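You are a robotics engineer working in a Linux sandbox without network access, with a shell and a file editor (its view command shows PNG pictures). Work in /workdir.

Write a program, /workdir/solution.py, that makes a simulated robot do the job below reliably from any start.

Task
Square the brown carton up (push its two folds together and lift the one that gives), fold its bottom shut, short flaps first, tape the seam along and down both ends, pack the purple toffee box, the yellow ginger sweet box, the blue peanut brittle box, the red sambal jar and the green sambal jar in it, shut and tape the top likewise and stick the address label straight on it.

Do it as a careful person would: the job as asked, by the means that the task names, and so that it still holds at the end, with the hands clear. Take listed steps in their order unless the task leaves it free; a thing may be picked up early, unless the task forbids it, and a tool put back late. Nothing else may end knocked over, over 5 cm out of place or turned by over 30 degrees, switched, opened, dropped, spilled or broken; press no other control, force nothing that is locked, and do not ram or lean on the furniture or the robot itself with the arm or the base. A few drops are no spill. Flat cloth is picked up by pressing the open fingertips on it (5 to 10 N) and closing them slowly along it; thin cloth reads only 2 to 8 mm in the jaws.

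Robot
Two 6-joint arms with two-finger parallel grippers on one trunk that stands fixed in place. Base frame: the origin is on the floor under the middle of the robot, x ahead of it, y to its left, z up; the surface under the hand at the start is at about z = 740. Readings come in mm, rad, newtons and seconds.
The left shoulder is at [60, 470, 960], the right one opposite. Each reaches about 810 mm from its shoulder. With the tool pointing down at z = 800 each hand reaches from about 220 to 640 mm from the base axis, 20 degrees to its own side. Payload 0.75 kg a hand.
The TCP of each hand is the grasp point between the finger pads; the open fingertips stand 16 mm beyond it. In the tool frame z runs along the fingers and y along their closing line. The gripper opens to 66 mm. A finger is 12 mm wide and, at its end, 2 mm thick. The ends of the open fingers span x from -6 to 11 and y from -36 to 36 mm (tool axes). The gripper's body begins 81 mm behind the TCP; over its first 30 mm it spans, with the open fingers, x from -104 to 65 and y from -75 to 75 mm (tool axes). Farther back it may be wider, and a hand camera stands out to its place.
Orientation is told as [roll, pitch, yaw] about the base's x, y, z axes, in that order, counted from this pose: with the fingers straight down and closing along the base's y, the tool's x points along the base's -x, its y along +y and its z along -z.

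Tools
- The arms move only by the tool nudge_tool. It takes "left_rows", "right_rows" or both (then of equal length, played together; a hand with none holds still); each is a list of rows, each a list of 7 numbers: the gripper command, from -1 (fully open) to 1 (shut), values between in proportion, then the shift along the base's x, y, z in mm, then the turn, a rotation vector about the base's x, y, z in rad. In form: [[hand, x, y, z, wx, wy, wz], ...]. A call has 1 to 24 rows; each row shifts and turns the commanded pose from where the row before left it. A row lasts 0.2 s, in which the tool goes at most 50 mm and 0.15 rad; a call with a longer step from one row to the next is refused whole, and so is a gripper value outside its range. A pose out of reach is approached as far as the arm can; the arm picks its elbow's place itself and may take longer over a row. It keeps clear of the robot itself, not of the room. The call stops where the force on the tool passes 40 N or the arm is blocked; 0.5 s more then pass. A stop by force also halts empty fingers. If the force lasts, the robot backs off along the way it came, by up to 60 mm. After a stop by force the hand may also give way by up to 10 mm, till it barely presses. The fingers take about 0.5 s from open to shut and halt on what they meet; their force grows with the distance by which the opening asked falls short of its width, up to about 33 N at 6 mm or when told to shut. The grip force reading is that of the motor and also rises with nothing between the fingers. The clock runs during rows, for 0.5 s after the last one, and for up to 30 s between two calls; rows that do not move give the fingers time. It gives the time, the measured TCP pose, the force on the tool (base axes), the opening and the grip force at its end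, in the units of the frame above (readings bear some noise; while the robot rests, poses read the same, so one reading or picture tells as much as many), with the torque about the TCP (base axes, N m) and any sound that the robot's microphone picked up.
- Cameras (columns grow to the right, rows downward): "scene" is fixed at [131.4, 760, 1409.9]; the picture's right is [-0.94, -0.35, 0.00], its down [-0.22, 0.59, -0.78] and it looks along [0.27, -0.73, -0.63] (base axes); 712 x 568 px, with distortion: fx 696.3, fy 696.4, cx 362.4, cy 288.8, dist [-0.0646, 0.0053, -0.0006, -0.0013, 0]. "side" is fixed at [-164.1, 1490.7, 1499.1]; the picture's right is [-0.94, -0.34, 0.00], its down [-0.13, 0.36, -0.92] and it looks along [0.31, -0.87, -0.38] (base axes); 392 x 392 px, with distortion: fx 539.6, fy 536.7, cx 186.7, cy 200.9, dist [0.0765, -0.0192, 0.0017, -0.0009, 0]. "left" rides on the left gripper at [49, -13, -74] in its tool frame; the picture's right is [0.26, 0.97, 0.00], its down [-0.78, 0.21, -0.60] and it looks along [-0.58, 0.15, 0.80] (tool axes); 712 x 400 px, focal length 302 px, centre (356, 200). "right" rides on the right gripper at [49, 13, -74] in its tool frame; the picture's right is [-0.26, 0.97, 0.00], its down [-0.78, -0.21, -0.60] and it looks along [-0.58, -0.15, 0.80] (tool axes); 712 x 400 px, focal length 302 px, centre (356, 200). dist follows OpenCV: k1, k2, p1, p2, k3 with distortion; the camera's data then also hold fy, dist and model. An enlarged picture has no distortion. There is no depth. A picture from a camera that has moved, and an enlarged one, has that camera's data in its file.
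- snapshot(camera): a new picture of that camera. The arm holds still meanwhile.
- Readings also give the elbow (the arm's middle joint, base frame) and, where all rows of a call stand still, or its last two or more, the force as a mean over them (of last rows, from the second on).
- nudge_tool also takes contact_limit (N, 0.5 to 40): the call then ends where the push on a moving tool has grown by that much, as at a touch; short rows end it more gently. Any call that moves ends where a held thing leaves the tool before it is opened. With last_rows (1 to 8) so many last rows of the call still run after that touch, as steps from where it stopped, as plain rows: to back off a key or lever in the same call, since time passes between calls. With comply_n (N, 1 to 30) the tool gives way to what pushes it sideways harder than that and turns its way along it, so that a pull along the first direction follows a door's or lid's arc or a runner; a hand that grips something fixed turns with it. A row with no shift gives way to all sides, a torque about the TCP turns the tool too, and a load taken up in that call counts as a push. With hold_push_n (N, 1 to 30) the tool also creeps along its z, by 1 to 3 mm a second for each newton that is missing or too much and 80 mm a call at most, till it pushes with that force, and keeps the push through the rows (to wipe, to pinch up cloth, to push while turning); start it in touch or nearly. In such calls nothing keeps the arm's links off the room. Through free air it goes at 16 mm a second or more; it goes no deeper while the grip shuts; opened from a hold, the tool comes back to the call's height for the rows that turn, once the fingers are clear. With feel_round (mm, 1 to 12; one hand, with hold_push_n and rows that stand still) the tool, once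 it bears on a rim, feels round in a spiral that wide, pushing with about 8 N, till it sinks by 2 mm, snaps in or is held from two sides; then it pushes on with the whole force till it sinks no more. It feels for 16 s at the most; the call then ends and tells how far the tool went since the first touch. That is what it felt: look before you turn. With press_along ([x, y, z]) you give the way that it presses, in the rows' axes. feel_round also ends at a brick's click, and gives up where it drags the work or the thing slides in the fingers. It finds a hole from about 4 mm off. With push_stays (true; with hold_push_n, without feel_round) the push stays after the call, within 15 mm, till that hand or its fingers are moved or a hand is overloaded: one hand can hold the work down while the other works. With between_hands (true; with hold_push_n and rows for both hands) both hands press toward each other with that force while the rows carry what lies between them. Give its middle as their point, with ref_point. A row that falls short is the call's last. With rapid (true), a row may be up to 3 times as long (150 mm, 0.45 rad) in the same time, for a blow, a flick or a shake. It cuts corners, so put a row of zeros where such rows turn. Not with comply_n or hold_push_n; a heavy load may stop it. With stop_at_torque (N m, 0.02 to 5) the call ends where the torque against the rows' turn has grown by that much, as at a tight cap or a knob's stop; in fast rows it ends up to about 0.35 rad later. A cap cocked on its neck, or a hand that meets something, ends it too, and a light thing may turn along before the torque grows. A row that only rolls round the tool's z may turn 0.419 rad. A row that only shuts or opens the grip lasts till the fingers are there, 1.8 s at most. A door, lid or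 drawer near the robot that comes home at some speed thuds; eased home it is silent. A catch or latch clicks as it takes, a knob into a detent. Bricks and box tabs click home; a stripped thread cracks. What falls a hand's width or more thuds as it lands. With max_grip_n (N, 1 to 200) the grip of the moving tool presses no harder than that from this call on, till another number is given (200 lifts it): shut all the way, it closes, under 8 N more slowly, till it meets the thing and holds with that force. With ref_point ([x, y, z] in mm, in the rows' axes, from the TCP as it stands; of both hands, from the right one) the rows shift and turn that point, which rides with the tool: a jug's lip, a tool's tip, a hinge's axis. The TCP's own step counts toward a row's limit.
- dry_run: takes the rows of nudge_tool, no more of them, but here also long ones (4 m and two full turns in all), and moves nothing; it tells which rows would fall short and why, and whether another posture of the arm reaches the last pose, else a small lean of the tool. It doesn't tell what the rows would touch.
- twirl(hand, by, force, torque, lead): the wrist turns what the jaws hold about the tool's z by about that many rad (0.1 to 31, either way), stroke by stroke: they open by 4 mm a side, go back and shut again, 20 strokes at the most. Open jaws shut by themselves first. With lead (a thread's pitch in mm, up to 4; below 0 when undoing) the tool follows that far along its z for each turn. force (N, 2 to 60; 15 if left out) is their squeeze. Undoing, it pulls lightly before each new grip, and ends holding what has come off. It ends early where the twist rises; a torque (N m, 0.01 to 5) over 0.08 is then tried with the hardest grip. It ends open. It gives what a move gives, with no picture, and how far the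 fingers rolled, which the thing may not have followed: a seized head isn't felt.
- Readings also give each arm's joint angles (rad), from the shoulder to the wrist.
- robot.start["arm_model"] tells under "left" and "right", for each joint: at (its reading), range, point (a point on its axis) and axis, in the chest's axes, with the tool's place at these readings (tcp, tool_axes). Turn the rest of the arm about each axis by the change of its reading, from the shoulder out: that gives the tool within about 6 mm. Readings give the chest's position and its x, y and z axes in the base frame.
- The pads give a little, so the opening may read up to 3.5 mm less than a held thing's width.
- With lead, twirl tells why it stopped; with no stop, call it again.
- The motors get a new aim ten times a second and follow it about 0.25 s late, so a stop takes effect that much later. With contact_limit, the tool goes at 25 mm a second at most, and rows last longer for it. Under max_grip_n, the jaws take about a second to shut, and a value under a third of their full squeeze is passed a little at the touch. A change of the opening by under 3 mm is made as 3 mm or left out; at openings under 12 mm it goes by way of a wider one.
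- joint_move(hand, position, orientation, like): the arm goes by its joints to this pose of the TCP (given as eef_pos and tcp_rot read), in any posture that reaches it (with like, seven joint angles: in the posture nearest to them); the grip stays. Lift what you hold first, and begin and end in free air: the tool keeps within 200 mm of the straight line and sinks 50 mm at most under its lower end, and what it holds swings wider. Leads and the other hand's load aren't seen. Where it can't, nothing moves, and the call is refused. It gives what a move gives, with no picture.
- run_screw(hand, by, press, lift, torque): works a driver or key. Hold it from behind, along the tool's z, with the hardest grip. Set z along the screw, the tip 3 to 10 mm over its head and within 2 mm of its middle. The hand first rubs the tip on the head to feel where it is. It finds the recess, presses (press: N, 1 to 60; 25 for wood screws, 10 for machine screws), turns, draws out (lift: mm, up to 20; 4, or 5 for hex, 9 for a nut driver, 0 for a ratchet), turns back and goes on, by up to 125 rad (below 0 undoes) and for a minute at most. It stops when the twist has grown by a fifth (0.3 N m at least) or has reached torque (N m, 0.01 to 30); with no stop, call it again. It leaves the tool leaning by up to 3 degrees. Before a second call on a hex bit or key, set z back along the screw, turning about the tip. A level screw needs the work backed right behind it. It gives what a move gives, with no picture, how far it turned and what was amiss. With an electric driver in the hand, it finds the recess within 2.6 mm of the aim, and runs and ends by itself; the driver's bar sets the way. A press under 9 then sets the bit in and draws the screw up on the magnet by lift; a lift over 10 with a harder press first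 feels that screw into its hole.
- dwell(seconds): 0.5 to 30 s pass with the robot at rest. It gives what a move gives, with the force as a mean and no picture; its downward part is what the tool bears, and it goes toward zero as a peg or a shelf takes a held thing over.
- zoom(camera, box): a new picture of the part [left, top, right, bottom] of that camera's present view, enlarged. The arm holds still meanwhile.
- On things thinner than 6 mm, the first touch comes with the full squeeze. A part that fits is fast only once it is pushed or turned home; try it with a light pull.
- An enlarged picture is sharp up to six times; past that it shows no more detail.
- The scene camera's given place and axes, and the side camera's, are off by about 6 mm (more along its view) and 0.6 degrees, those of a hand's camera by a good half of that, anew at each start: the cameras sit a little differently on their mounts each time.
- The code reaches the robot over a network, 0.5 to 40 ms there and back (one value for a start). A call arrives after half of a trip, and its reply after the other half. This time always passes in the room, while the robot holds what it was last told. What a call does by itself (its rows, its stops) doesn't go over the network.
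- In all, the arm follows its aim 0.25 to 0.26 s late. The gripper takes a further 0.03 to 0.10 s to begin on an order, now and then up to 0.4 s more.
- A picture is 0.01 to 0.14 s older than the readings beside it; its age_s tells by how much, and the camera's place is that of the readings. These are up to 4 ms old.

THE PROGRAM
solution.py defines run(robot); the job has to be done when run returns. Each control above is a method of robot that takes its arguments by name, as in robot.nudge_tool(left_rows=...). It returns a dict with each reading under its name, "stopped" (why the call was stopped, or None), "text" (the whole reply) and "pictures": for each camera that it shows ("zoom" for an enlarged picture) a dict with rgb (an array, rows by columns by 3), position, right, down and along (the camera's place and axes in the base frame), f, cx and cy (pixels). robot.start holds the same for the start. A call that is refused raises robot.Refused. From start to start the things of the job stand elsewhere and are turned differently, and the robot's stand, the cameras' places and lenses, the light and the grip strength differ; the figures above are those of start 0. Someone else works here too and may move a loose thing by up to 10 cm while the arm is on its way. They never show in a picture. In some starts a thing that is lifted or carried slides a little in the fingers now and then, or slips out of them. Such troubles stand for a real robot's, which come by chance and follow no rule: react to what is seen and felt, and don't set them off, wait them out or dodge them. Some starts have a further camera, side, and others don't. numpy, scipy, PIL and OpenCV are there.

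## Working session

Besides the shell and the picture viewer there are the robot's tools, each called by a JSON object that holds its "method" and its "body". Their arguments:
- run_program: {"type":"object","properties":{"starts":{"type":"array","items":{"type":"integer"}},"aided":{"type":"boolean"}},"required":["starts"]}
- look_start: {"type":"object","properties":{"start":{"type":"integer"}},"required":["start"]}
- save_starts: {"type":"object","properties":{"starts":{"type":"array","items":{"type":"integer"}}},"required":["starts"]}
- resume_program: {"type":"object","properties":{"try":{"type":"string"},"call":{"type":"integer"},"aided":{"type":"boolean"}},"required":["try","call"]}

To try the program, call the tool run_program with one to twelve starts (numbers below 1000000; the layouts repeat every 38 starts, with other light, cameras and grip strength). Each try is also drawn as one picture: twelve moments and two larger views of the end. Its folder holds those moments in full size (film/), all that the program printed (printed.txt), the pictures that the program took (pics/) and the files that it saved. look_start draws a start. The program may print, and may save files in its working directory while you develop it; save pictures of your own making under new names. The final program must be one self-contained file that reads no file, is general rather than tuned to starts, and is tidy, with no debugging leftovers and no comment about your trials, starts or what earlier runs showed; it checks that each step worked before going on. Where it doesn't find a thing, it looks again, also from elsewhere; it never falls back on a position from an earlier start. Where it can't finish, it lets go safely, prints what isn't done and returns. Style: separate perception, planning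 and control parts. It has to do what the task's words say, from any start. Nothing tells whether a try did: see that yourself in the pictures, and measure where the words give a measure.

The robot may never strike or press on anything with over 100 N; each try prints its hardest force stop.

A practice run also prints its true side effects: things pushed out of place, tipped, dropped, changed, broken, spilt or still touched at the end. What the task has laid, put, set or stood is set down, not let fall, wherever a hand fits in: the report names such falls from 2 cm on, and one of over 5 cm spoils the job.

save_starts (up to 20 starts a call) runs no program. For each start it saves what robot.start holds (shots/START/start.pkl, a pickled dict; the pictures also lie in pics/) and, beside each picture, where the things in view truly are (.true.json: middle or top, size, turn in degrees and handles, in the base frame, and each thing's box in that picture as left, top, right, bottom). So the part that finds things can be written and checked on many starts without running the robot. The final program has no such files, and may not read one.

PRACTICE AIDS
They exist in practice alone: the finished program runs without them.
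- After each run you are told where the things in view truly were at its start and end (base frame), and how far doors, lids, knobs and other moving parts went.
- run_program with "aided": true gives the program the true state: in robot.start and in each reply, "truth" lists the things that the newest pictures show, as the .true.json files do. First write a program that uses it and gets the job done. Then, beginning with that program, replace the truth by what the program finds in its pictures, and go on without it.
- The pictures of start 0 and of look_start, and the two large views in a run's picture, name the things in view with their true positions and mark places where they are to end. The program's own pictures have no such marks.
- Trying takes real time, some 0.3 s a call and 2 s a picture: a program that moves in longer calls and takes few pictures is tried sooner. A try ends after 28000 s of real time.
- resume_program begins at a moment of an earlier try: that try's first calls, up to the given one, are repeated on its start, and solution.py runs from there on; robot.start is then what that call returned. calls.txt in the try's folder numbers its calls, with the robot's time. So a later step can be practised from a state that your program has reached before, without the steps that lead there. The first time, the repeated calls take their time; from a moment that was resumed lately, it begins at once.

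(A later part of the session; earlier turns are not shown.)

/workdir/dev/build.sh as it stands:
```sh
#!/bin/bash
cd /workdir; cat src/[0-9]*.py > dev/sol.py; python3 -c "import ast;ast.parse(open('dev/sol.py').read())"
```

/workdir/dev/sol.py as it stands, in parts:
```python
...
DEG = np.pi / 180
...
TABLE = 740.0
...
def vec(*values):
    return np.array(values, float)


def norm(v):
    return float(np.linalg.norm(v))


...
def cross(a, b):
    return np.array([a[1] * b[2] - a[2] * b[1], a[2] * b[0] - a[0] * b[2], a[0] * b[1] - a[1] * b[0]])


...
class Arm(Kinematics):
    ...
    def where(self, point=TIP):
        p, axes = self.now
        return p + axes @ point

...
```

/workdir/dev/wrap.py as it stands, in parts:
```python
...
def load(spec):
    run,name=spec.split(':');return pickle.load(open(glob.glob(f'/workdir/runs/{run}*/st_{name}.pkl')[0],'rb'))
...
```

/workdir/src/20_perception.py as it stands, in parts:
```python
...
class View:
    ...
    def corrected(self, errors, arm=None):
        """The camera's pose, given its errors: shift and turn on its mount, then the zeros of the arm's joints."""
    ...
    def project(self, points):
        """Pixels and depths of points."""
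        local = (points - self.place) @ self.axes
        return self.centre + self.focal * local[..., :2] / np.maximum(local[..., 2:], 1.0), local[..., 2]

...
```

{"method": "run_program", "body": {"starts": [0,3,5,9,12,13,26,36], "aided": true}}

```text
start 0: the program ran to its end; ended at 75 s after 74 calls; force stops 0; side effects: none; picture: runs/057_start0/film.png
truly, at the start (base frame, mm): brown carton middle [365.0, -15.0, 742.0], turned -90.0 degrees; purple toffee box middle [563.0, 90.0, 756.0], turned 173.0 degrees; brown carton inside top [320.0, -15.0, 828.0], turned -90.0 degrees; yellow ginger sweet box middle [570.0, 3.0, 755.0], turned 31.0 degrees; blue peanut brittle box middle [345.0, 196.0, 757.0], turned -42.0 degrees; red sambal jar middle [239.0, 319.0, 770.0], turned 177.0 degrees; green sambal jar middle [368.0, 352.0, 770.0], turned 102.0 degrees; address label middle [585.0, -350.0, 815.0], turned -90.0 degrees; brown carton left wall middle [365.0, 20.0, 749.0], turned to 2.0 degrees (shut 90.0, open 0.0); brown carton front bottom flap middle [271.0, -15.0, 742.0], turned to 0.0 degrees (shut 90.0, open 0.0); brown carton left bottom flap middle [275.0, 20.0, 749.0], turned to 0.0 degrees (shut 90.0, open 0.0); brown carton back wall middle [365.0, -185.0, 752.0], turned to 178.0 degrees (shut 90.0, open 0.0); brown carton back bottom flap middle [271.0, -185.0, 752.0], turned to 0.0 degrees (shut 90.0, open 0.0); brown carton front top flap middle [459.0, -15.0, 742.0], turned to 0.0 degrees (shut 90.0, open 0.0); brown carton left top flap middle [455.0, 20.0, 749.0], turned to 0.0 degrees (shut 90.0, open 0.0); brown carton back top flap middle [459.0, -185.0, 752.0], turned to 0.0 degrees (shut 90.0, open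 0.0)
truly, at the end (base frame, mm): brown carton middle [365.0, -15.0, 742.0], turned -90.0 degrees; purple toffee box middle [563.0, 90.0, 756.0], turned 173.0 degrees; brown carton inside top [320.0, -15.0, 828.0], turned -90.0 degrees; yellow ginger sweet box middle [570.0, 3.0, 755.0], turned 31.0 degrees; blue peanut brittle box middle [345.0, 196.0, 757.0], turned -42.0 degrees; red sambal jar middle [239.0, 319.0, 770.0], turned 177.0 degrees; green sambal jar middle [368.0, 352.0, 770.0], turned 102.0 degrees; address label middle [585.0, -350.0, 815.0], turned -90.0 degrees; brown carton back top flap middle [459.0, -185.0, 752.0], turned to 0.0 degrees (shut 90.0, open 0.0); brown carton back wall middle [365.0, -185.0, 752.0], turned to 178.0 degrees (shut 90.0, open 0.0); brown carton back bottom flap middle [271.0, -185.0, 752.0], turned to 0.0 degrees (shut 90.0, open 0.0); red tape gun middle [374.0, -471.0, 769.0], turned 2.0 degrees; label feeder middle [611.0, -350.0, 777.0], turned -90.0 degrees; brown carton front top flap middle [459.0, -15.0, 742.0], turned to 0.0 degrees (shut 90.0, open 0.0); brown carton left wall middle [365.0, 20.0, 749.0], turned to 2.0 degrees (shut 90.0, open 0.0); brown carton left top flap middle [455.0, 20.0, 749.0], turned to 0.0 degrees (shut 90.0, open 0.0)
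truly, parts that move: brown carton left wall turns from 90 (shut) to 0 (open) degrees: 2 at the start, 2 to 2 on the way, 2 at the end; brown carton front bottom flap turns from 90 (shut) to 0 (open) degrees: 0 at the start, 0 to 0 on the way, 0 at the end; brown carton left bottom flap turns from 90 (shut) to 0 (open) degrees: 0 at the start, 0 to 0 on the way, 0 at the end; brown carton back wall turns from 90 (shut) to 0 (open) degrees: 178 at the start, 178 to 178 on the way, 178 at the end; brown carton back bottom flap turns from 90 (shut) to 0 (open) degrees: 0 at the start, 0 to 0 on the way, 0 at the end; brown carton front top flap turns from 90 (shut) to 0 (open) degrees: 0 at the start, 0 to 0 on the way, 0 at the end; brown carton left top flap turns from 90 (shut) to 0 (open) degrees: 0 at the start, 0 to 0 on the way, 0 at the end; brown carton back top flap turns from 90 (shut) to 0 (open) degrees: 0 at the start, 0 to 0 on the way, 0 at the end

start 3: the program ran to its end; ended at 73 s after 74 calls; force stops 0; side effects: none; picture: runs/057_start3/film.png
truly, at the start (base frame, mm): brown carton middle [414.0, -7.0, 742.0], turned -85.0 degrees; purple toffee box middle [335.0, 192.0, 756.0], turned -92.0 degrees; brown carton inside top [370.0, -11.0, 828.0], turned -85.0 degrees; yellow ginger sweet box middle [447.0, 317.0, 755.0], turned -151.0 degrees; blue peanut brittle box middle [524.0, 213.0, 757.0], turned 12.0 degrees; red sambal jar middle [260.0, 163.0, 770.0], turned -19.0 degrees; green sambal jar middle [258.0, 315.0, 770.0], turned 127.0 degrees; address label middle [623.0, -304.0, 815.0], turned -113.0 degrees; brown carton front bottom flap middle [321.0, -16.0, 742.0], turned to 0.0 degrees (shut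 90.0, open 0.0); brown carton left bottom flap middle [321.0, 20.0, 749.0], turned to 0.0 degrees (shut 90.0, open 0.0); brown carton back bottom flap middle [337.0, -185.0, 752.0], turned to 0.0 degrees (shut 90.0, open 0.0); brown carton left wall middle [411.0, 28.0, 749.0], turned to 2.0 degrees (shut 90.0, open 0.0); brown carton back wall middle [430.0, -176.0, 752.0], turned to 178.0 degrees (shut 90.0, open 0.0); brown carton right bottom flap middle [344.0, -219.0, 745.0], turned to -0.0 degrees (shut 90.0, open 0.0); brown carton right wall middle [433.0, -211.0, 745.0], turned to 2.0 degrees (shut 90.0, open 0.0); brown carton front top flap middle [507.0, 2.0, 742.0], turned to 0.0 degrees (shut 90.0, open 0.0)
truly, at the end (base frame, mm): purple toffee box middle [335.0, 192.0, 756.0], turned -92.0 degrees; brown carton inside top [370.0, -11.0, 828.0], turned -85.0 degrees; yellow ginger sweet box middle [447.0, 317.0, 755.0], turned -151.0 degrees; blue peanut brittle box middle [524.0, 213.0, 757.0], turned 12.0 degrees; red sambal jar middle [260.0, 163.0, 770.0], turned -19.0 degrees; green sambal jar middle [258.0, 315.0, 770.0], turned 127.0 degrees; address label middle [623.0, -304.0, 815.0], turned -113.0 degrees; brown carton right wall middle [433.0, -211.0, 745.0], turned to 2.0 degrees (shut 90.0, open 0.0); brown carton right bottom flap middle [344.0, -219.0, 745.0], turned to -0.0 degrees (shut 90.0, open 0.0); brown carton back wall middle [430.0, -176.0, 752.0], turned to 178.0 degrees (shut 90.0, open 0.0); brown carton back bottom flap middle [337.0, -185.0, 752.0], turned to 0.0 degrees (shut 90.0, open 0.0); brown carton right top flap middle [523.0, -202.0, 745.0], turned to -0.0 degrees (shut 90.0, open 0.0); brown carton back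 top flap middle [524.0, -167.0, 752.0], turned to 0.0 degrees (shut 90.0, open 0.0); red tape gun middle [457.0, -500.0, 769.0], turned 9.0 degrees; label feeder middle [647.0, -314.0, 777.0], turned -113.0 degrees; brown carton left wall middle [411.0, 28.0, 749.0], turned to 2.0 degrees (shut 90.0, open 0.0)
truly, parts that move: brown carton front bottom flap turns from 90 (shut) to 0 (open) degrees: 0 at the start, 0 to 0 on the way, 0 at the end; brown carton left bottom flap turns from 90 (shut) to 0 (open) degrees: 0 at the start, 0 to 0 on the way, 0 at the end; brown carton back bottom flap turns from 90 (shut) to 0 (open) degrees: 0 at the start, 0 to 0 on the way, 0 at the end; brown carton left wall turns from 90 (shut) to 0 (open) degrees: 2 at the start, 2 to 2 on the way, 2 at the end; brown carton back wall turns from 90 (shut) to 0 (open) degrees: 178 at the start, 178 to 178 on the way, 178 at the end; brown carton right bottom flap turns from 90 (shut) to 0 (open) degrees: -0 at the start, -0 to -0 on the way, -0 at the end; brown carton right wall turns from 90 (shut) to 0 (open) degrees: 2 at the start, 2 to 2 on the way, 2 at the end; brown carton front top flap turns from 90 (shut) to 0 (open) degrees: 0 at the start, 0 to 0 on the way, 0 at the end

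start 5: the program ran to its end; ended at 75 s after 74 calls; force stops 0; side effects: none; picture: runs/057_start5/film.png
truly, at the start (base frame, mm): brown carton middle [384.0, 76.0, 742.0], turned -90.0 degrees; purple toffee box middle [337.0, 301.0, 756.0], turned -96.0 degrees; brown carton inside top [339.0, 76.0, 828.0], turned -90.0 degrees; yellow ginger sweet box middle [416.0, 471.0, 755.0], turned 91.0 degrees; blue peanut brittle box middle [462.0, 274.0, 757.0], turned 102.0 degrees; red sambal jar middle [565.0, 380.0, 770.0], turned -54.0 degrees; green sambal jar middle [255.0, 310.0, 770.0], turned -14.0 degrees; address label middle [699.0, -217.0, 815.0], turned -97.0 degrees; brown carton back wall middle [384.0, -94.0, 752.0], turned to 178.0 degrees (shut 90.0, open 0.0); brown carton back bottom flap middle [290.0, -94.0, 752.0], turned to 0.0 degrees (shut 90.0, open 0.0); brown carton front bottom flap middle [290.0, 76.0, 742.0], turned to 0.0 degrees (shut 90.0, open 0.0); brown carton left wall middle [384.0, 111.0, 749.0], turned to 2.0 degrees (shut 90.0, open 0.0); brown carton left bottom flap middle [294.0, 111.0, 749.0], turned to 0.0 degrees (shut 90.0, open 0.0); brown carton back top flap middle [478.0, -94.0, 752.0], turned to 0.0 degrees (shut 90.0, open 0.0); brown carton front top flap middle [478.0, 76.0, 742.0], turned to 0.0 degrees (shut 90.0, open 0.0); brown carton left top flap middle [474.0, 111.0, 749.0], turned to 0.0 degrees (shut 90.0, open 0.0)
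truly, at the end (base frame, mm): brown carton middle [384.0, 76.0, 742.0], turned -90.0 degrees; purple toffee box middle [337.0, 301.0, 756.0], turned -96.0 degrees; brown carton inside top [339.0, 76.0, 828.0], turned -90.0 degrees; yellow ginger sweet box middle [416.0, 471.0, 755.0], turned 91.0 degrees; blue peanut brittle box middle [462.0, 274.0, 757.0], turned 102.0 degrees; red sambal jar middle [565.0, 380.0, 770.0], turned -54.0 degrees; green sambal jar middle [255.0, 310.0, 770.0], turned -14.0 degrees; address label middle [699.0, -217.0, 815.0], turned -97.0 degrees; red tape gun middle [379.0, -372.0, 769.0], turned 2.0 degrees; brown carton right wall middle [384.0, -130.0, 745.0], turned to 2.0 degrees (shut 90.0, open 0.0); brown carton right top flap middle [474.0, -129.0, 745.0], turned to -0.0 degrees (shut 90.0, open 0.0); brown carton back wall middle [384.0, -94.0, 752.0], turned to 178.0 degrees (shut 90.0, open 0.0); brown carton back top flap middle [478.0, -94.0, 752.0], turned to 0.0 degrees (shut 90.0, open 0.0); brown carton right bottom flap middle [294.0, -129.0, 745.0], turned to -0.0 degrees (shut 90.0, open 0.0); brown carton left wall middle [384.0, 111.0, 749.0], turned to 2.0 degrees (shut 90.0, open 0.0); brown carton left top flap middle [474.0, 111.0, 749.0], turned to 0.0 degrees (shut 90.0, open 0.0)
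truly, parts that move: brown carton back wall turns from 90 (shut) to 0 (open) degrees: 178 at the start, 178 to 178 on the way, 178 at the end; brown carton back bottom flap turns from 90 (shut) to 0 (open) degrees: 0 at the start, 0 to 0 on the way, 0 at the end; brown carton front bottom flap turns from 90 (shut) to 0 (open) degrees: 0 at the start, 0 to 0 on the way, 0 at the end; brown carton left wall turns from 90 (shut) to 0 (open) degrees: 2 at the start, 2 to 2 on the way, 2 at the end; brown carton left bottom flap turns from 90 (shut) to 0 (open) degrees: 0 at the start, 0 to 0 on the way, 0 at the end; brown carton back top flap turns from 90 (shut) to 0 (open) degrees: 0 at the start, 0 to 0 on the way, 0 at the end; brown carton front top flap turns from 90 (shut) to 0 (open) degrees: 0 at the start, 0 to 0 on the way, 0 at the end; brown carton left top flap turns from 90 (shut) to 0 (open) degrees: 0 at the start, 0 to 0 on the way, 0 at the end

start 9: the program ran to its end; ended at 74 s after 74 calls; force stops 0; side effects: none; picture: runs/057_start9/film.png
truly, at the start (base frame, mm): brown carton middle [270.0, -83.0, 742.0], turned -71.0 degrees; purple toffee box middle [532.0, 26.0, 756.0], turned 106.0 degrees; brown carton inside top [228.0, -98.0, 828.0], turned -71.0 degrees; yellow ginger sweet box middle [412.0, 319.0, 755.0], turned 168.0 degrees; blue peanut brittle box middle [379.0, 209.0, 757.0], turned -57.0 degrees; red sambal jar middle [245.0, 184.0, 770.0], turned -107.0 degrees; green sambal jar middle [218.0, 349.0, 770.0], turned -147.0 degrees; address label middle [611.0, -388.0, 815.0], turned -126.0 degrees; brown carton left wall middle [258.0, -50.0, 749.0], turned to 2.0 degrees (shut 90.0,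 open 0.0); brown carton left bottom flap middle [173.0, -79.0, 749.0], turned to 0.0 degrees (shut 90.0, open 0.0); brown carton left top flap middle [343.0, -21.0, 749.0], turned to 0.0 degrees (shut 90.0, open 0.0); brown carton front bottom flap middle [181.0, -114.0, 742.0], turned to 0.0 degrees (shut 90.0, open 0.0); brown carton front top flap middle [358.0, -53.0, 742.0], turned to 0.0 degrees (shut 90.0, open 0.0); brown carton back wall middle [325.0, -244.0, 752.0], turned to 178.0 degrees (shut 90.0, open 0.0); brown carton back bottom flap middle [236.0, -275.0, 752.0], turned to 0.0 degrees (shut 90.0, open 0.0); brown carton back top flap middle [414.0, -213.0, 752.0], turned to 0.0 degrees (shut 90.0, open 0.0)
truly, at the end (base frame, mm): brown carton middle [270.0, -83.0, 742.0], turned -71.0 degrees; purple toffee box middle [532.0, 26.0, 756.0], turned 106.0 degrees; brown carton inside top [228.0, -98.0, 828.0], turned -71.0 degrees; yellow ginger sweet box middle [412.0, 319.0, 755.0], turned 168.0 degrees; blue peanut brittle box middle [379.0, 209.0, 757.0], turned -57.0 degrees; red sambal jar middle [245.0, 184.0, 770.0], turned -107.0 degrees; green sambal jar middle [218.0, 349.0, 770.0], turned -147.0 degrees; address label middle [611.0, -388.0, 815.0], turned -126.0 degrees; brown carton back top flap middle [414.0, -213.0, 752.0], turned to 0.0 degrees (shut 90.0, open 0.0); brown carton back wall middle [325.0, -244.0, 752.0], turned to 178.0 degrees (shut 90.0, open 0.0); red tape gun middle [355.0, -433.0, 769.0], turned 23.0 degrees; brown carton back bottom flap middle [236.0, -275.0, 752.0], turned to 0.0 degrees (shut 90.0, open 0.0); brown carton front top flap middle [358.0, -53.0, 742.0], turned to 0.0 degrees (shut 90.0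, open 0.0); label feeder middle [632.0, -403.0, 777.0], turned -126.0 degrees; brown carton left top flap middle [343.0, -21.0, 749.0], turned to 0.0 degrees (shut 90.0, open 0.0); brown carton left wall middle [258.0, -50.0, 749.0], turned to 2.0 degrees (shut 90.0, open 0.0)
truly, parts that move: brown carton left wall turns from 90 (shut) to 0 (open) degrees: 2 at the start, 2 to 2 on the way, 2 at the end; brown carton left bottom flap turns from 90 (shut) to 0 (open) degrees: 0 at the start, 0 to 0 on the way, 0 at the end; brown carton left top flap turns from 90 (shut) to 0 (open) degrees: 0 at the start, 0 to 0 on the way, 0 at the end; brown carton front bottom flap turns from 90 (shut) to 0 (open) degrees: 0 at the start, 0 to 0 on the way, 0 at the end; brown carton front top flap turns from 90 (shut) to 0 (open) degrees: 0 at the start, 0 to 0 on the way, 0 at the end; brown carton back wall turns from 90 (shut) to 0 (open) degrees: 178 at the start, 178 to 178 on the way, 178 at the end; brown carton back bottom flap turns from 90 (shut) to 0 (open) degrees: 0 at the start, 0 to 0 on the way, 0 at the end; brown carton back top flap turns from 90 (shut) to 0 (open) degrees: 0 at the start, 0 to 0 on the way, 0 at the end

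start 12: the program ran to its end; ended at 73 s after 74 calls; force stops 0; side effects: none; picture: runs/057_start12/film.png
truly, at the start (base frame, mm): brown carton middle [282.0, -74.0, 742.0], turned -85.0 degrees; purple toffee box middle [408.0, 164.0, 756.0], turned 11.0 degrees; brown carton inside top [238.0, -78.0, 828.0], turned -85.0 degrees; yellow ginger sweet box middle [547.0, -104.0, 755.0], turned 70.0 degrees; blue peanut brittle box middle [516.0, 76.0, 757.0], turned 168.0 degrees; red sambal jar middle [253.0, 191.0, 770.0], turned 123.0 degrees; green sambal jar middle [250.0, 297.0, 770.0], turned -153.0 degrees; address label middle [622.0, -428.0, 815.0], turned -97.0 degrees; brown carton back top flap middle [390.0, -235.0, 752.0], turned to 0.0 degrees (shut 90.0, open 0.0); brown carton back wall middle [296.0, -243.0, 752.0], turned to 178.0 degrees (shut 90.0, open 0.0); brown carton front top flap middle [376.0, -66.0, 742.0], turned to 0.0 degrees (shut 90.0, open 0.0); brown carton left top flap middle [369.0, -31.0, 749.0], turned to 0.0 degrees (shut 90.0, open 0.0); brown carton back bottom flap middle [203.0, -251.0, 752.0], turned to 0.0 degrees (shut 90.0, open 0.0); brown carton left wall middle [279.0, -39.0, 749.0], turned to 2.0 degrees (shut 90.0, open 0.0); brown carton front bottom flap middle [189.0, -82.0, 742.0], turned to 0.0 degrees (shut 90.0, open 0.0); brown carton left bottom flap middle [190.0, -46.0, 749.0], turned to 0.0 degrees (shut 90.0, open 0.0)
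truly, at the end (base frame, mm): brown carton middle [282.0, -74.0, 742.0], turned -85.0 degrees; purple toffee box middle [408.0, 164.0, 756.0], turned 11.0 degrees; brown carton inside top [238.0, -78.0, 828.0], turned -85.0 degrees; yellow ginger sweet box middle [547.0, -104.0, 755.0], turned 70.0 degrees; blue peanut brittle box middle [516.0, 76.0, 757.0], turned 168.0 degrees; red sambal jar middle [253.0, 191.0, 770.0], turned 123.0 degrees; green sambal jar middle [250.0, 297.0, 770.0], turned -153.0 degrees; address label middle [622.0, -428.0, 815.0], turned -97.0 degrees; brown carton back top flap middle [390.0, -235.0, 752.0], turned to 0.0 degrees (shut 90.0, open 0.0); brown carton back wall middle [296.0, -243.0, 752.0], turned to 178.0 degrees (shut 90.0, open 0.0); red tape gun middle [380.0, -480.0, 769.0], turned 3.0 degrees; brown carton back bottom flap middle [203.0, -251.0, 752.0], turned to 0.0 degrees (shut 90.0, open 0.0); brown carton front top flap middle [376.0, -66.0, 742.0], turned to 0.0 degrees (shut 90.0, open 0.0); brown carton left top flap middle [369.0, -31.0, 749.0], turned to 0.0 degrees (shut 90.0, open 0.0); label feeder middle [648.0, -431.0, 777.0], turned -97.0 degrees; brown carton left wall middle [279.0, -39.0, 749.0], turned to 2.0 degrees (shut 90.0, open 0.0)
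truly, parts that move: brown carton back top flap turns from 90 (shut) to 0 (open) degrees: 0 at the start, 0 to 0 on the way, 0 at the end; brown carton back wall turns from 90 (shut) to 0 (open) degrees: 178 at the start, 178 to 178 on the way, 178 at the end; brown carton front top flap turns from 90 (shut) to 0 (open) degrees: 0 at the start, 0 to 0 on the way, 0 at the end; brown carton left top flap turns from 90 (shut) to 0 (open) degrees: 0 at the start, 0 to 0 on the way, 0 at the end; brown carton back bottom flap turns from 90 (shut) to 0 (open) degrees: 0 at the start, 0 to 0 on the way, 0 at the end; brown carton left wall turns from 90 (shut) to 0 (open) degrees: 2 at the start, 2 to 2 on the way, 2 at the end; brown carton front bottom flap turns from 90 (shut) to 0 (open) degrees: 0 at the start, 0 to 0 on the way, 0 at the end; brown carton left bottom flap turns from 90 (shut) to 0 (open) degrees: 0 at the start, 0 to 0 on the way, 0 at the end

start 13: the program ran to its end; ended at 75 s after 74 calls; force stops 0; side effects: none; picture: runs/057_start13/film.png
truly, at the start (base frame, mm): brown carton middle [359.0, -17.0, 742.0], turned -79.0 degrees; purple toffee box middle [266.0, 333.0, 756.0], turned 169.0 degrees; brown carton inside top [316.0, -26.0, 828.0], turned -79.0 degrees; yellow ginger sweet box middle [445.0, 317.0, 755.0], turned 28.0 degrees; blue peanut brittle box middle [545.0, -91.0, 757.0], turned -72.0 degrees; red sambal jar middle [485.0, 196.0, 770.0], turned 5.0 degrees; green sambal jar middle [251.0, 209.0, 770.0], turned -152.0 degrees; address label middle [588.0, -410.0, 815.0], turned -89.0 degrees; red tape gun middle [367.0, -561.0, 769.0], turned -12.0 degrees; brown carton left top flap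 middle [441.0, 34.0, 749.0], turned to 0.0 degrees (shut 90.0, open 0.0); brown carton left wall middle [353.0, 17.0, 749.0], turned to 2.0 degrees (shut 90.0, open 0.0); brown carton front top flap middle [452.0, 0.0, 742.0], turned to 0.0 degrees (shut 90.0, open 0.0); brown carton left bottom flap middle [264.0, 0.0, 749.0], turned to 0.0 degrees (shut 90.0, open 0.0); brown carton front bottom flap middle [267.0, -35.0, 742.0], turned to 0.0 degrees (shut 90.0, open 0.0); carton leaflet middle [714.0, 31.0, 873.0], turned -95.0 degrees; label feeder middle [614.0, -409.0, 777.0], turned -89.0 degrees
truly, at the end (base frame, mm): brown carton middle [359.0, -17.0, 742.0], turned -79.0 degrees; purple toffee box middle [266.0, 333.0, 756.0], turned 169.0 degrees; brown carton inside top [316.0, -26.0, 828.0], turned -79.0 degrees; yellow ginger sweet box middle [445.0, 317.0, 755.0], turned 28.0 degrees; blue peanut brittle box middle [545.0, -91.0, 757.0], turned -72.0 degrees; red sambal jar middle [485.0, 196.0, 770.0], turned 5.0 degrees; green sambal jar middle [251.0, 209.0, 770.0], turned -152.0 degrees; address label middle [588.0, -410.0, 815.0], turned -89.0 degrees; brown carton right wall middle [398.0, -219.0, 745.0], turned to 2.0 degrees (shut 90.0, open 0.0); brown carton back wall middle [392.0, -184.0, 752.0], turned to 178.0 degrees (shut 90.0, open 0.0); brown carton right bottom flap middle [310.0, -236.0, 745.0], turned to -0.0 degrees (shut 90.0, open 0.0); brown carton back top flap middle [484.0, -166.0, 752.0], turned to 0.0 degrees (shut 90.0, open 0.0); brown carton back bottom flap middle [299.0, -202.0, 752.0], turned to 0.0 degrees (shut 90.0, open 0.0); label feeder middle [614.0, -409.0, 777.0], turned -89.0 degrees; brown carton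 left top flap middle [441.0, 34.0, 749.0], turned to 0.0 degrees (shut 90.0, open 0.0); brown carton front top flap middle [452.0, 0.0, 742.0], turned to 0.0 degrees (shut 90.0, open 0.0)
truly, parts that move: brown carton left top flap turns from 90 (shut) to 0 (open) degrees: 0 at the start, 0 to 0 on the way, 0 at the end; brown carton left wall turns from 90 (shut) to 0 (open) degrees: 2 at the start, 2 to 2 on the way, 2 at the end; brown carton front top flap turns from 90 (shut) to 0 (open) degrees: 0 at the start, 0 to 0 on the way, 0 at the end; brown carton left bottom flap turns from 90 (shut) to 0 (open) degrees: 0 at the start, 0 to 0 on the way, 0 at the end; brown carton front bottom flap turns from 90 (shut) to 0 (open) degrees: 0 at the start, 0 to 0 on the way, 0 at the end; brown carton back top flap turns from 90 (shut) to 0 (open) degrees: 0 at the start, 0 to 0 on the way, 0 at the end; brown carton back wall turns from 90 (shut) to 0 (open) degrees: 178 at the start, 178 to 178 on the way, 178 at the end; brown carton back bottom flap turns from 90 (shut) to 0 (open) degrees: 0 at the start, 0 to 0 on the way, 0 at the end

start 26: the program ran to its end; ended at 74 s after 74 calls; force stops 0; side effects: none; picture: runs/057_start26/film.png
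truly, at the start (base frame, mm): brown carton middle [465.0, 85.0, 742.0], turned -90.0 degrees; purple toffee box middle [489.0, 298.0, 756.0], turned -166.0 degrees; brown carton inside top [420.0, 85.0, 828.0], turned -90.0 degrees; yellow ginger sweet box middle [442.0, 471.0, 755.0], turned 134.0 degrees; blue peanut brittle box middle [679.0, 365.0, 757.0], turned 179.0 degrees; red sambal jar middle [332.0, 299.0, 770.0], turned 37.0 degrees; green sambal jar middle [319.0, 446.0, 770.0], turned -176.0 degrees; address label middle [685.0, -250.0, 815.0], turned -90.0 degrees; brown carton back bottom flap middle [371.0, -85.0, 752.0], turned to 0.0 degrees (shut 90.0, open 0.0); brown carton front bottom flap middle [371.0, 85.0, 742.0], turned to 0.0 degrees (shut 90.0, open 0.0); brown carton left bottom flap middle [375.0, 120.0, 749.0], turned to 0.0 degrees (shut 90.0, open 0.0); brown carton back wall middle [465.0, -85.0, 752.0], turned to 178.0 degrees (shut 90.0, open 0.0); brown carton left wall middle [465.0, 120.0, 749.0], turned to 2.0 degrees (shut 90.0, open 0.0); brown carton back top flap middle [559.0, -85.0, 752.0], turned to 0.0 degrees (shut 90.0, open 0.0); brown carton front top flap middle [559.0, 85.0, 742.0], turned to 0.0 degrees (shut 90.0, open 0.0); brown carton left top flap middle [555.0, 120.0, 749.0], turned to 0.0 degrees (shut 90.0, open 0.0)
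truly, at the end (base frame, mm): brown carton middle [465.0, 85.0, 742.0], turned -90.0 degrees; purple toffee box middle [489.0, 298.0, 756.0], turned -166.0 degrees; brown carton inside top [420.0, 85.0, 828.0], turned -90.0 degrees; yellow ginger sweet box middle [442.0, 471.0, 755.0], turned 134.0 degrees; blue peanut brittle box middle [679.0, 365.0, 757.0], turned 179.0 degrees; red sambal jar middle [332.0, 299.0, 770.0], turned 37.0 degrees; green sambal jar middle [319.0, 446.0, 770.0], turned -176.0 degrees; address label middle [685.0, -250.0, 815.0], turned -90.0 degrees; red tape gun middle [474.0, -371.0, 769.0], turned 2.0 degrees; brown carton right bottom flap middle [375.0, -120.0, 745.0], turned to -0.0 degrees (shut 90.0, open 0.0); brown carton right wall middle [465.0, -120.0, 745.0], turned to 2.0 degrees (shut 90.0, open 0.0); brown carton back bottom flap middle [371.0, -85.0, 752.0], turned to 0.0 degrees (shut 90.0, open 0.0); brown carton back wall middle [465.0, -85.0, 752.0], turned to 178.0 degrees (shut 90.0, open 0.0); brown carton left bottom flap middle [375.0, 120.0, 749.0], turned to 0.0 degrees (shut 90.0, open 0.0); brown carton left wall middle [465.0, 120.0, 749.0], turned to 2.0 degrees (shut 90.0, open 0.0); brown carton front bottom flap middle [371.0, 85.0, 742.0], turned to 0.0 degrees (shut 90.0, open 0.0)
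truly, parts that move: brown carton back bottom flap turns from 90 (shut) to 0 (open) degrees: 0 at the start, 0 to 0 on the way, 0 at the end; brown carton front bottom flap turns from 90 (shut) to 0 (open) degrees: 0 at the start, 0 to 0 on the way, 0 at the end; brown carton left bottom flap turns from 90 (shut) to 0 (open) degrees: 0 at the start, 0 to 0 on the way, 0 at the end; brown carton back wall turns from 90 (shut) to 0 (open) degrees: 178 at the start, 178 to 178 on the way, 178 at the end; brown carton left wall turns from 90 (shut) to 0 (open) degrees: 2 at the start, 2 to 2 on the way, 2 at the end; brown carton back top flap turns from 90 (shut) to 0 (open) degrees: 0 at the start, 0 to 0 on the way, 0 at the end; brown carton front top flap turns from 90 (shut) to 0 (open) degrees: 0 at the start, 0 to 0 on the way, 0 at the end; brown carton left top flap turns from 90 (shut) to 0 (open) degrees: 0 at the start, 0 to 0 on the way, 0 at the end

start 36: the program ran to its end; ended at 73 s after 74 calls; force stops 0; side effects: none; picture: runs/057_start36/film.png
truly, at the start (base frame, mm): brown carton middle [413.0, -6.0, 742.0], turned -103.0 degrees; purple toffee box middle [412.0, 224.0, 756.0], turned 92.0 degrees; brown carton inside top [369.0, 4.0, 828.0], turned -103.0 degrees; yellow ginger sweet box middle [521.0, 357.0, 755.0], turned -32.0 degrees; blue peanut brittle box middle [604.0, 27.0, 757.0], turned -124.0 degrees; red sambal jar middle [366.0, 360.0, 770.0], turned -142.0 degrees; green sambal jar middle [269.0, 328.0, 770.0], turned 25.0 degrees; address label middle [618.0, -253.0, 815.0], turned -85.0 degrees; brown carton back bottom flap middle [283.0, -151.0, 752.0], turned to 0.0 degrees (shut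 90.0, open 0.0); brown carton back wall middle [375.0, -172.0, 752.0], turned to 178.0 degrees (shut 90.0, open 0.0); brown carton front bottom flap middle [321.0, 15.0, 742.0], turned to 0.0 degrees (shut 90.0, open 0.0); brown carton left bottom flap middle [333.0, 48.0, 749.0], turned to 0.0 degrees (shut 90.0, open 0.0); brown carton back top flap middle [466.0, -193.0, 752.0], turned to 0.0 degrees (shut 90.0, open 0.0); brown carton left wall middle [420.0, 28.0, 749.0], turned to 2.0 degrees (shut 90.0, open 0.0); brown carton front top flap middle [504.0, -27.0, 742.0], turned to 0.0 degrees (shut 90.0, open 0.0); brown carton left top flap middle [508.0, 8.0, 749.0], turned to 0.0 degrees (shut 90.0, open 0.0)
truly, at the end (base frame, mm): brown carton middle [413.0, -6.0, 742.0], turned -103.0 degrees; purple toffee box middle [412.0, 224.0, 756.0], turned 92.0 degrees; brown carton inside top [369.0, 4.0, 828.0], turned -103.0 degrees; yellow ginger sweet box middle [521.0, 357.0, 755.0], turned -32.0 degrees; blue peanut brittle box middle [604.0, 27.0, 757.0], turned -124.0 degrees; red sambal jar middle [366.0, 360.0, 770.0], turned -142.0 degrees; green sambal jar middle [269.0, 328.0, 770.0], turned 25.0 degrees; address label middle [618.0, -253.0, 815.0], turned -85.0 degrees; brown carton back top flap middle [466.0, -193.0, 752.0], turned to 0.0 degrees (shut 90.0, open 0.0); brown carton back wall middle [375.0, -172.0, 752.0], turned to 178.0 degrees (shut 90.0, open 0.0); red tape gun middle [439.0, -422.0, 769.0], turned 4.0 degrees; brown carton back bottom flap middle [283.0, -151.0, 752.0], turned to 0.0 degrees (shut 90.0, open 0.0); label feeder middle [644.0, -250.0, 777.0], turned -85.0 degrees; brown carton left bottom flap middle [333.0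, 48.0, 749.0], turned to 0.0 degrees (shut 90.0, open 0.0); brown carton front top flap middle [504.0, -27.0, 742.0], turned to 0.0 degrees (shut 90.0, open 0.0); brown carton left wall middle [420.0, 28.0, 749.0], turned to 2.0 degrees (shut 90.0, open 0.0)
truly, parts that move: brown carton back bottom flap turns from 90 (shut) to 0 (open) degrees: 0 at the start, 0 to 0 on the way, 0 at the end; brown carton back wall turns from 90 (shut) to 0 (open) degrees: 178 at the start, 178 to 178 on the way, 178 at the end; brown carton front bottom flap turns from 90 (shut) to 0 (open) degrees: 0 at the start, 0 to 0 on the way, 0 at the end; brown carton left bottom flap turns from 90 (shut) to 0 (open) degrees: 0 at the start, 0 to 0 on the way, 0 at the end; brown carton back top flap turns from 90 (shut) to 0 (open) degrees: 0 at the start, 0 to 0 on the way, 0 at the end; brown carton left wall turns from 90 (shut) to 0 (open) degrees: 2 at the start, 2 to 2 on the way, 2 at the end; brown carton front top flap turns from 90 (shut) to 0 (open) degrees: 0 at the start, 0 to 0 on the way, 0 at the end; brown carton left top flap turns from 90 (shut) to 0 (open) degrees: 0 at the start, 0 to 0 on the way, 0 at the end
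```

```bash
cd /workdir; cat runs/057_start3/log.txt | cut -c1-200; tail -2 runs/057_start3/calls.txt; tail -qn1 runs/057_*/log.txt | head -3; grep -h '==.*survey' runs/057_*/log.txt | cut -c1-50;  grep -h '\[[0-9]*\] ' runs/057_*/log.txt | grep -v '^[0-9]' | head
```

```text
== survey call 44 sim 43 real 53 T[414, -7, 742] -85/0 w2~,2 B 0 -0 0~ 0 T 0~ -0 0 0
0 0 [ 5.  -5.4  0.2] [ 0.3  1.1 -1.6 -0.2  0.3  0.8] b[ 0.2  0.6 -0.7 -0.2  0.3  0.6] [ 7.   3.1 -1. ] [ 0.4  1.2 -1.1 -1.1 -0.2  1.3] b[ 0.3  0.3  0.2 -0.8 -0.1  1. ]
0 1 [ 0.8 -1.6 -0.1] [ 0.1  0.3 -0.4 -0.   0.1 -0. ] b[ 0.3  0.8 -1.  -0.2  0.4  0.6] [ 4.7  3.3 -3. ] [ 0.2  1.3 -1.  -0.3 -0.1  0.6] b[ 0.5  1.3 -0.6 -1.1 -0.2  1.5]
0 2 [-0.4 -0.7  0.9] [ 0.1 -0.1  0.  -0.   0.  -0.1] b[ 0.4  0.7 -0.9 -0.2  0.4  0.5] [1.7 1.2 0.4] [ 0.   0.2 -0.3  0.  -0.1  0. ] b[ 0.5  1.5 -0.8 -1.1 -0.2  1.5]
0 3 [0.7 0.5 0.9] [-0.1 -0.1  0.  -0.  -0.1 -0.2] b[ 0.4  0.6 -0.9 -0.2  0.3  0.3] [-0.3 -0.4 -0.4] [-0.   0.   0.1  0.  -0.  -0.1] b[ 0.5  1.5 -0.8 -1.1 -0.2  1.5]
0 4 [0.7 0.5 0.6] [-0.1 -0.1  0.1 -0.  -0.2 -0.2] b[ 0.3  0.5 -0.9 -0.2  0.2  0.2] [-0.1 -0.2 -0.4] [-0.   0.   0.1  0.  -0.1 -0.1] b[ 0.5  1.5 -0.7 -1.  -0.3  1.4]
0 5 [-3.9  4.1 -5.7] [-0.1  0.2  1.  -0.1 -0.4  0.5] b[ 0.2  0.6 -0.1 -0.3 -0.1  0.6] [-2.4 -2.2 -4.1] [-0.2  0.3  0.5  0.  -0.2 -0. ] b[ 0.3  1.7 -0.4 -1.  -0.4  1.4]
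0 6 [-0.2  1.6 -0.8] [-0.1  0.1  0.1 -0.1  0.1  0.5] b[ 0.1  0.7 -0.  -0.4 -0.   0.9] [-1.7 -1.8 -0.8] [-0.2 -0.   0.2  0.1  0.2 -0.2] b[ 0.2  1.7 -0.2 -0.9 -0.2  1.2]
0 7 [-0.4 -0.8  0.6] [-0.1 -0.  -0.1  0.6  0.1 -1. ] b[ 0.   0.6 -0.1  0.1  0.1  0.1] [ 0.5 -0.9  0.8] [-0.2 -0.  -0.2  0.   0.2 -0.2] b[ 0.1  1.7 -0.4 -0.9 -0.1  1.1]
0 8 [0.8 0.5 0.8] [-0.1 -0.  -0.1 -0.   0.1 -0.4] b[-0.1  0.6 -0.2  0.1  0.2 -0.1] [ 0.5 -0.9  0.8] [-0.2 -0.  -0.2  0.   0.2 -0. ] b[-0.   1.7 -0.5 -0.8  0.1  1. ]
1 0 [ 3.2 -1.8  5.4] [-0.  -0.  -0.9  0.   0.3 -0.2] b[-0.   0.3 -0.9  0.   0.2 -0.1] [ 1.4 -0.8 -0.9] [-0.  -0.1  0.4 -0.1 -0.9 -0.1] b[-0.   0.8 -0.  -0.1 -0.7 -0. ]
1 1 [-0.2  0.1 -0.3] [ 0.1 -0.   0.1 -0.2 -0.1 -0. ] b[ 0.   0.2 -0.8 -0.1  0.2 -0.2] [ 1.2 -1.5 -0.5] [-0.  -0.   0.1 -0.6 -0.4  0.4] b[-0.   0.8  0.  -0.5 -1.   0.3]
1 2 [-0.2  0.1 -0.3] [ 0.1 -0.   0.1 -0.2 -0.1 -0. ] b[ 0.1  0.2 -0.7 -0.2  0.1 -0.2] [ 0.6 -0.4  0.2] [-0.  -0.  -0.  -0.2 -0.1  0.4] b[-0.1  0.8  0.  -0.7 -1.1  0.6]
1 3 [-0.2  0.1 -0.3] [ 0.1 -0.   0.1 -0.2 -0.1  0.2] b[ 0.1  0.1 -0.6 -0.4 -0.   0. ] [0.3 0.2 0.2] [ 0.1 -0.  -0.  -0.2 -0.1  0.4] b[ 0.   0.8 -0.  -0.8 -1.1  0.9]
1 4 [-0.2  0.1 -0.3] [ 0.1 -0.   0.1 -0.2 -0.1  0.2] b[ 0.2  0.1 -0.5 -0.5 -0.1  0.2] [0.2 0.4 0.3] [ 0.1 -0.  -0.  -0.1 -0.1 -0.2] b[ 0.1  0.8 -0.1 -0.9 -1.2  0.8]
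1 5 [-3.5  1.  -6. ] [ 0.1  0.4  0.4  0.2  0.2 -0.2] b[ 0.2  0.5 -0.2 -0.3  0.   0. ] [-1.6  1.  -5.4] [ 0.1  1.1 -0.1  0.6 -0.  -0.5] b[ 0.2  1.6 -0.2 -0.4 -1.2  0.4]
1 6 [-1.4 -0.4 -0.9] [ 0.1  0.2 -0.1  0.2  0.4 -0.1] b[ 0.3  0.6 -0.3 -0.2  0.4 -0.1] [-0.8  0.4 -0.8] [ 0.   0.3 -0.2 -0.1  0.5 -0.1] b[ 0.2  1.8 -0.3 -0.5 -0.8  0.3]
1 7 [ 1.1 -1.9  3. ] [ 0.1 -0.2 -0.1  0.2 -0.2 -0.1] b[ 0.4  0.4 -0.4 -0.1  0.2 -0.2] [1.8 0.7 0.8] [ 0.   0.1 -0.3 -0.2  0.1  0.3] b[ 0.2  1.9 -0.6 -0.7 -0.7  0.6]
1 8 [ 1.3 -0.7  2.8] [ 0.1 -0.2 -0.1 -0.2 -0.1  0.2] b[ 0.4  0.2 -0.5 -0.3  0.1 -0. ] [3.1 0.4 1.5] [ 0.  -0.  -0.3 -0.5 -0.2  0.5] b[ 0.2  1.9 -0.9 -1.1 -0.9  1. ]
2 0 [-3.8  2.7  1.8] [-0.1 -0.7  0.5 -0.1  0.6  0.1] b[-0.1 -0.6  0.1 -0.1  0.5  0.1] [ 3.6 -0.8  0.4] [ 0.2  0.3 -0.7 -1.   0.1  0.9] b[ 0.1  1.1 -1.1 -0.8  0.1  0.7]
2 1 [ 0.8  0.9 -0.2] [-0.1 -0.   0.1 -0.1 -0.2 -0. ] b[-0.2 -0.6  0.2 -0.1  0.3  0. ] [ 0.2  1.6 -0.6] [ 0.2  0.1  0.   0.1 -0.3 -0.5] b[ 0.2  1.2 -1.1 -0.7 -0.2  0.3]
2 2 [ 0.8  0.9 -0.2] [-0.1 -0.   0.1 -0.1 -0.2 -0. ] b[-0.3 -0.7  0.3 -0.2  0.1 -0. ] [-1.   0.4 -0.9] [ 0.2 -0.1  0.3 -0.1 -0.3  0.1] b[ 0.4  1.1 -0.8 -0.8 -0.5  0.4]
2 3 [ 0.4  0.2 -0.2] [ 0.  -0.   0.1 -0.1 -0.2 -0. ] b[-0.3 -0.7  0.4 -0.2 -0.1 -0. ] [-2.   0.  -0.8] [ 0.2 -0.1  0.3 -0.1 -0.   0.1] b[ 0.5  1.  -0.6 -0.8 -0.5  0.5]
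2 4 [0.6 0.  0.1] [ 0.  -0.   0.1 -0.1 -0.2 -0. ] b[-0.3 -0.7  0.4 -0.3 -0.3 -0.1] [-3.  -0.8 -0.9] [ 0.2 -0.1  0.3 -0.2  0.3  0.1] b[ 0.6  0.9 -0.3 -1.  -0.2  0.6]
2 5 [-1.  -2.5 -8.3] [ 0.2  1.5 -0.4  0.4  0.2 -0.1] b[-0.1  0.5  0.1 -0.  -0.2 -0.1] [ 0.7  1.2 -1.5] [ 0.   0.3 -0.1  0.2 -0.3 -0.2] b[ 0.7  1.2 -0.4 -0.8 -0.5  0.4]
2 6 [ 1.3 -2.3  1.2] [ 0.2  0.2 -0.5 -0.   0.2  0.1] b[ 0.1  0.6 -0.3 -0.1 -0.  -0.1] [1.1 0.2 0.5] [-0.1 -0.  -0.1  0.1 -0.1 -0.2] b[ 0.6  1.2 -0.5 -0.8 -0.5  0.3]
2 7 [ 1.9 -2.5  3.5] [ 0.2 -0.2 -0.4 -0.  -0.1  0.1] b[ 0.3  0.5 -0.6 -0.1 -0.1 -0. ] [0.6 0.1 1. ] [-0.1 -0.  -0.2  0.1  0.2 -0.1] b[ 0.5  1.2 -0.6 -0.7 -0.3  0.2]
2 8 [ 1.  -1.5  2.7] [ 0.2 -0.2 -0.3 -0.3  0.   0.2] b[ 0.5  0.3 -0.8 -0.3 -0.1  0.1] [ 1.4 -0.5  1. ] [-0.2 -0.  -0.2  0.1  0.1 -0.1] b[ 0.4  1.2 -0.8 -0.6 -0.2  0.1]
== then 74
73 72.5 s nudge_tool
74 73.2 s nudge_tool
== then 74
== then 74
== then 74
== survey call 44 sim 44 real 54 T[365, -15, 742] 
== survey call 44 sim 44 real 53 T[282, -74, 742] 
== survey call 44 sim 45 real 55 T[359, -17, 742] 
== survey call 44 sim 44 real 53 T[465, 85, 742] -
== survey call 44 sim 43 real 53 T[414, -7, 742] -
== survey call 44 sim 43 real 52 T[413, -6, 742] -
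== survey call 44 sim 44 real 53 T[384, 76, 742] -
== survey call 44 sim 44 real 54 T[270, -83, 742] 
```

```bash
cd /workdir/src; cat >> 20_perception.py <<'E'
def find_features(view):
    """Pixels and descriptors of spots that can be told again, and whether each has the table's blue."""
    bright = cv2.erode((view.rgb.max(axis=2) > 62).astype(np.uint8), np.ones((9, 9), np.uint8))
    spots, words = cv2.SIFT_create(1500, contrastThreshold=0.012).detectAndCompute(
        cv2.cvtColor(view.rgb, cv2.COLOR_RGB2GRAY), bright)
    if len(spots) < 2:
        return np.zeros((2, 2)), np.zeros((2, 128), np.float32), np.zeros(2, bool)
    pixels = np.array([s.pt for s in spots]) - 0.25
    hsv = cv2.cvtColor(cv2.blur(view.rgb, (3, 3)), cv2.COLOR_RGB2HSV)
    blue = cv2.erode(cv2.inRange(hsv, (92, 45, 40), (116, 200, 255)), np.ones((11, 11), np.uint8))
    return pixels, np.sqrt(words / words.sum(axis=1, keepdims=True)), blue[tuple(pixels[:, ::-1].astype(int).T)] > 0


class Calibration:
    """The zeros of the joints and the errors of the camera mounts, from spots that several pictures share."""

    SPREAD = {"left": np.r_[[3] * 3, [0.4 * DEG] * 3, [2 * DEG] * 6], "right": np.r_[[3] * 3, [0.4 * DEG] * 3, [2 * DEG] * 6],
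              "scene": np.r_[[7] * 3, [0.6 * DEG] * 3]}

    def __init__(self, views, arms):
        self.views, self.arms = views, arms
        self._match()
        x = np.zeros(sum(map(len, self.SPREAD.values())))
        for scale in (20, 10, 5, 2.5, 1.5, 1):
            use = np.abs(self._misfit(x, slice(None))).max(axis=1) < 4 * scale
            for _ in range(3):
                misfit = self._misfit(x, use)
                slopes = np.column_stack([(self._misfit(x + d, use) - misfit).ravel() / 1e-3 for d in 1e-3 * np.eye(len(x))])
                weight = np.repeat(0.25 / (scale ** 2 + (misfit ** 2).sum(axis=1)), 2)
                x -= np.linalg.solve(slopes.T @ (slopes * weight[:, None]) + np.eye(len(x)),
                                     slopes.T @ (weight * misfit.ravel()) + x)
        self.errors = self._split(x)
        self.agree = np.abs(self._misfit(x, slice(None))).max(axis=1) < 1.5
        self.points = self._triangulate(x)

    def _match(self):
        features = [find_features(view) for view in self.views]
        pairs, sights, on_table = [], [], []
        for i, j in itertools.combinations(range(len(self.views)), 2):
            if self.views[i].source == self.views[j].source == "scene":
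                continue
            likeness = features[i][1] @ features[j][1].T
            rows, partner = np.arange(len(likeness)), likeness.argmax(axis=1)
            mutual, best = likeness.argmax(axis=0)[partner] == rows, likeness[rows, partner]
            likeness[rows, partner] = 0
            good = mutual & (1 - best < 0.64 * (1 - likeness.max(axis=1)))
            pairs += [(i, j)] * int(good.sum())
            sights.append(np.stack([self.views[i].sights(features[i][0][good]),
                                    self.views[j].sights(features[j][0][partner[good]])], axis=1))
            on_table.append(features[i][2][good] & features[j][2][partner[good]])
        self.pairs, self.sights, self.on_table = np.array(pairs), np.vstack(sights), np.concatenate(on_table)

    def _split(self, x):
        parts = np.split(x, np.cumsum([len(s) for s in self.SPREAD.values()])[:-1])
        return {name: part * spread for (name, spread), part in zip(self.SPREAD.items(), parts)}

    def _rays(self, x, use):
        errors = self._split(x)
        poses = [view.corrected(errors[view.source], self.arms.get(view.source)) for view in self.views]
        places, axes = (np.array(part)[self.pairs[use]] for part in zip(*poses))
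        return places, np.einsum("nkij,nkj->nki", axes, self.sights[use])

    def _misfit(self, x, use):
        """In about pixels: how far two rays pass each other, or how far apart they meet the table."""
        places, rays = self._rays(x, use)
        normals = np.cross((places[:, 1] - places[:, 0])[:, None], rays)
        passing = 300 * (normals[:, 0] * rays[:, 1]).sum(axis=1) / np.sqrt((normals ** 2).sum(axis=(1, 2)) + 1e-9)
        down = np.maximum(-rays[..., 2], 0.1)
        length = (places[..., 2] - TABLE) / down
        met = (places + rays * length[..., None])[..., :2]
        apart = 300 * (met[:, 1] - met[:, 0]) / np.linalg.norm(length / np.sqrt(down), axis=1)[:, None]
        return np.where(self.on_table[use, None], apart, np.c_[passing, 0 * passing])

    def _triangulate(self, x):
        places, rays = self._rays(x, self.agree & ~self.on_table)
        across = np.cross(rays[:, 0], rays[:, 1])
        sine = np.linalg.norm(across, axis=1)
        length = (np.cross(places[:, 1] - places[:, 0], rays[:, 1]) * across).sum(axis=1) / (sine ** 2 + 1e-9)
        return (places[:, 0] + rays[:, 0] * length[:, None])[(sine > 0.15) & (length > 120)]


E
cd /workdir/dev; bash build.sh; cat > t1.py <<'E'
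from wrap import *
np.set_printoptions(precision=2)
ims=[]
for s in (0,3,5,9,12,13,26,36):
    job,n,T=load(f'057_start{s}/:survey'.replace('/:',':'));t=time.time();arms={a.side:a for a in job.rig.arms}
    c=Calibration(job.raw,arms);print(s,f'{time.time()-t:.1f}s',len(c.pairs),c.agree.sum(),(c.agree&c.on_table).sum(),c.on_table.sum(),*[np.r_[e[:3],e[3:]/DEG].round(1) for e in c.errors.values()][:2 if s==3 else 0])
    for v in job.raw: v.place,v.axes=v.corrected(c.errors[v.source],arms.get(v.source))
    P=c.points;o=''
    for nm,rad in (('address label',35),('brown carton back wall',45),('purple toffee box',22),('yellow ginger sweet box',22),('blue peanut brittle box',22)):
        m=vec(*T[nm]['centre']);k=(np.linalg.norm(P[:,:2]-m[:2],axis=1)<rad)&(abs(P[:,2]-m[2])<40);o+=f" {k.sum()}:{np.median(P[k,2])-m[2]-T[nm].get('size',[0,0,3.7])[2]/2:.1f}"
    print('   ',o);pickle.dump((job.raw,T,P),open(f'sv{s}.pkl','wb'))
    gx,gy=np.meshgrid(np.arange(950,100,-3.),np.arange(850,-950,-3.),indexing='ij');G=np.stack([gx,gy,0*gx+745],-1);S=[]
    for v in job.raw:
        uv,d=v.project(G);im=cv2.remap(v.rgb,*uv.astype(np.float32).transpose(2,0,1),1).astype(np.float32);im[(d<50)|(im.max(2)<50)]=np.nan;S.append(im)
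    if s in(0,9,13,26): ims.append(np.nan_to_num(np.nanmedian(S,0))[:,:,::-1].astype(np.uint8))
cv2.imwrite('v.png',np.vstack([np.hstack(ims[:2]),np.hstack(ims[2:])]))
E
python3 t1.py 2>&1 | grep -v -i warn
```

```text
  return _methods._mean(a, axis=axis, dtype=dtype,
  ret = ret.dtype.type(ret / rcount)
  if s in(0,9,13,26): ims.append(np.nan_to_num(np.nanmedian(S,0))[:,:,::-1].astype(np.uint8))
0 3.1s 3871 1213 61 215
     0:nan 76:0.3 15:1.0 30:0.6 2:1.4
3 3.0s 3230 1123 36 235 [ 3.4 -3.5  4.3  0.1 -0.  -0.2  0.1  0.3 -0.4  1.1 -1.5  2. ] [-1.2 -4.3  1.5  0.2 -0.1 -0.1  0.9  0.2  0.1 -3.8 -0.6 -0.5]
     7:1.7 297:-0.3 3:1.2 1:1.1 15:0.2
5 3.6s 4026 1482 46 233
     2:0.8 394:0.2 1:-29.3 2:0.5 2:0.7
9 2.9s 3653 1104 97 286
     2:-4.7 60:-0.4 25:-1.2 6:-0.4 10:-1.3
12 3.8s 3156 612 66 281
     0:nan 17:0.5 1:1.0 5:2.8 17:1.8
13 4.6s 3096 517 23 426
     6:-0.2 50:-0.6 0:nan 1:0.6 6:0.3
26 4.0s 4733 1683 44 179
     1:-21.9 271:-0.8 15:-0.7 8:-1.0 1:-33.6
36 3.9s 3832 1021 16 75
     0:nan 101:1.4 10:2.6 22:0.5 30:2.7
```

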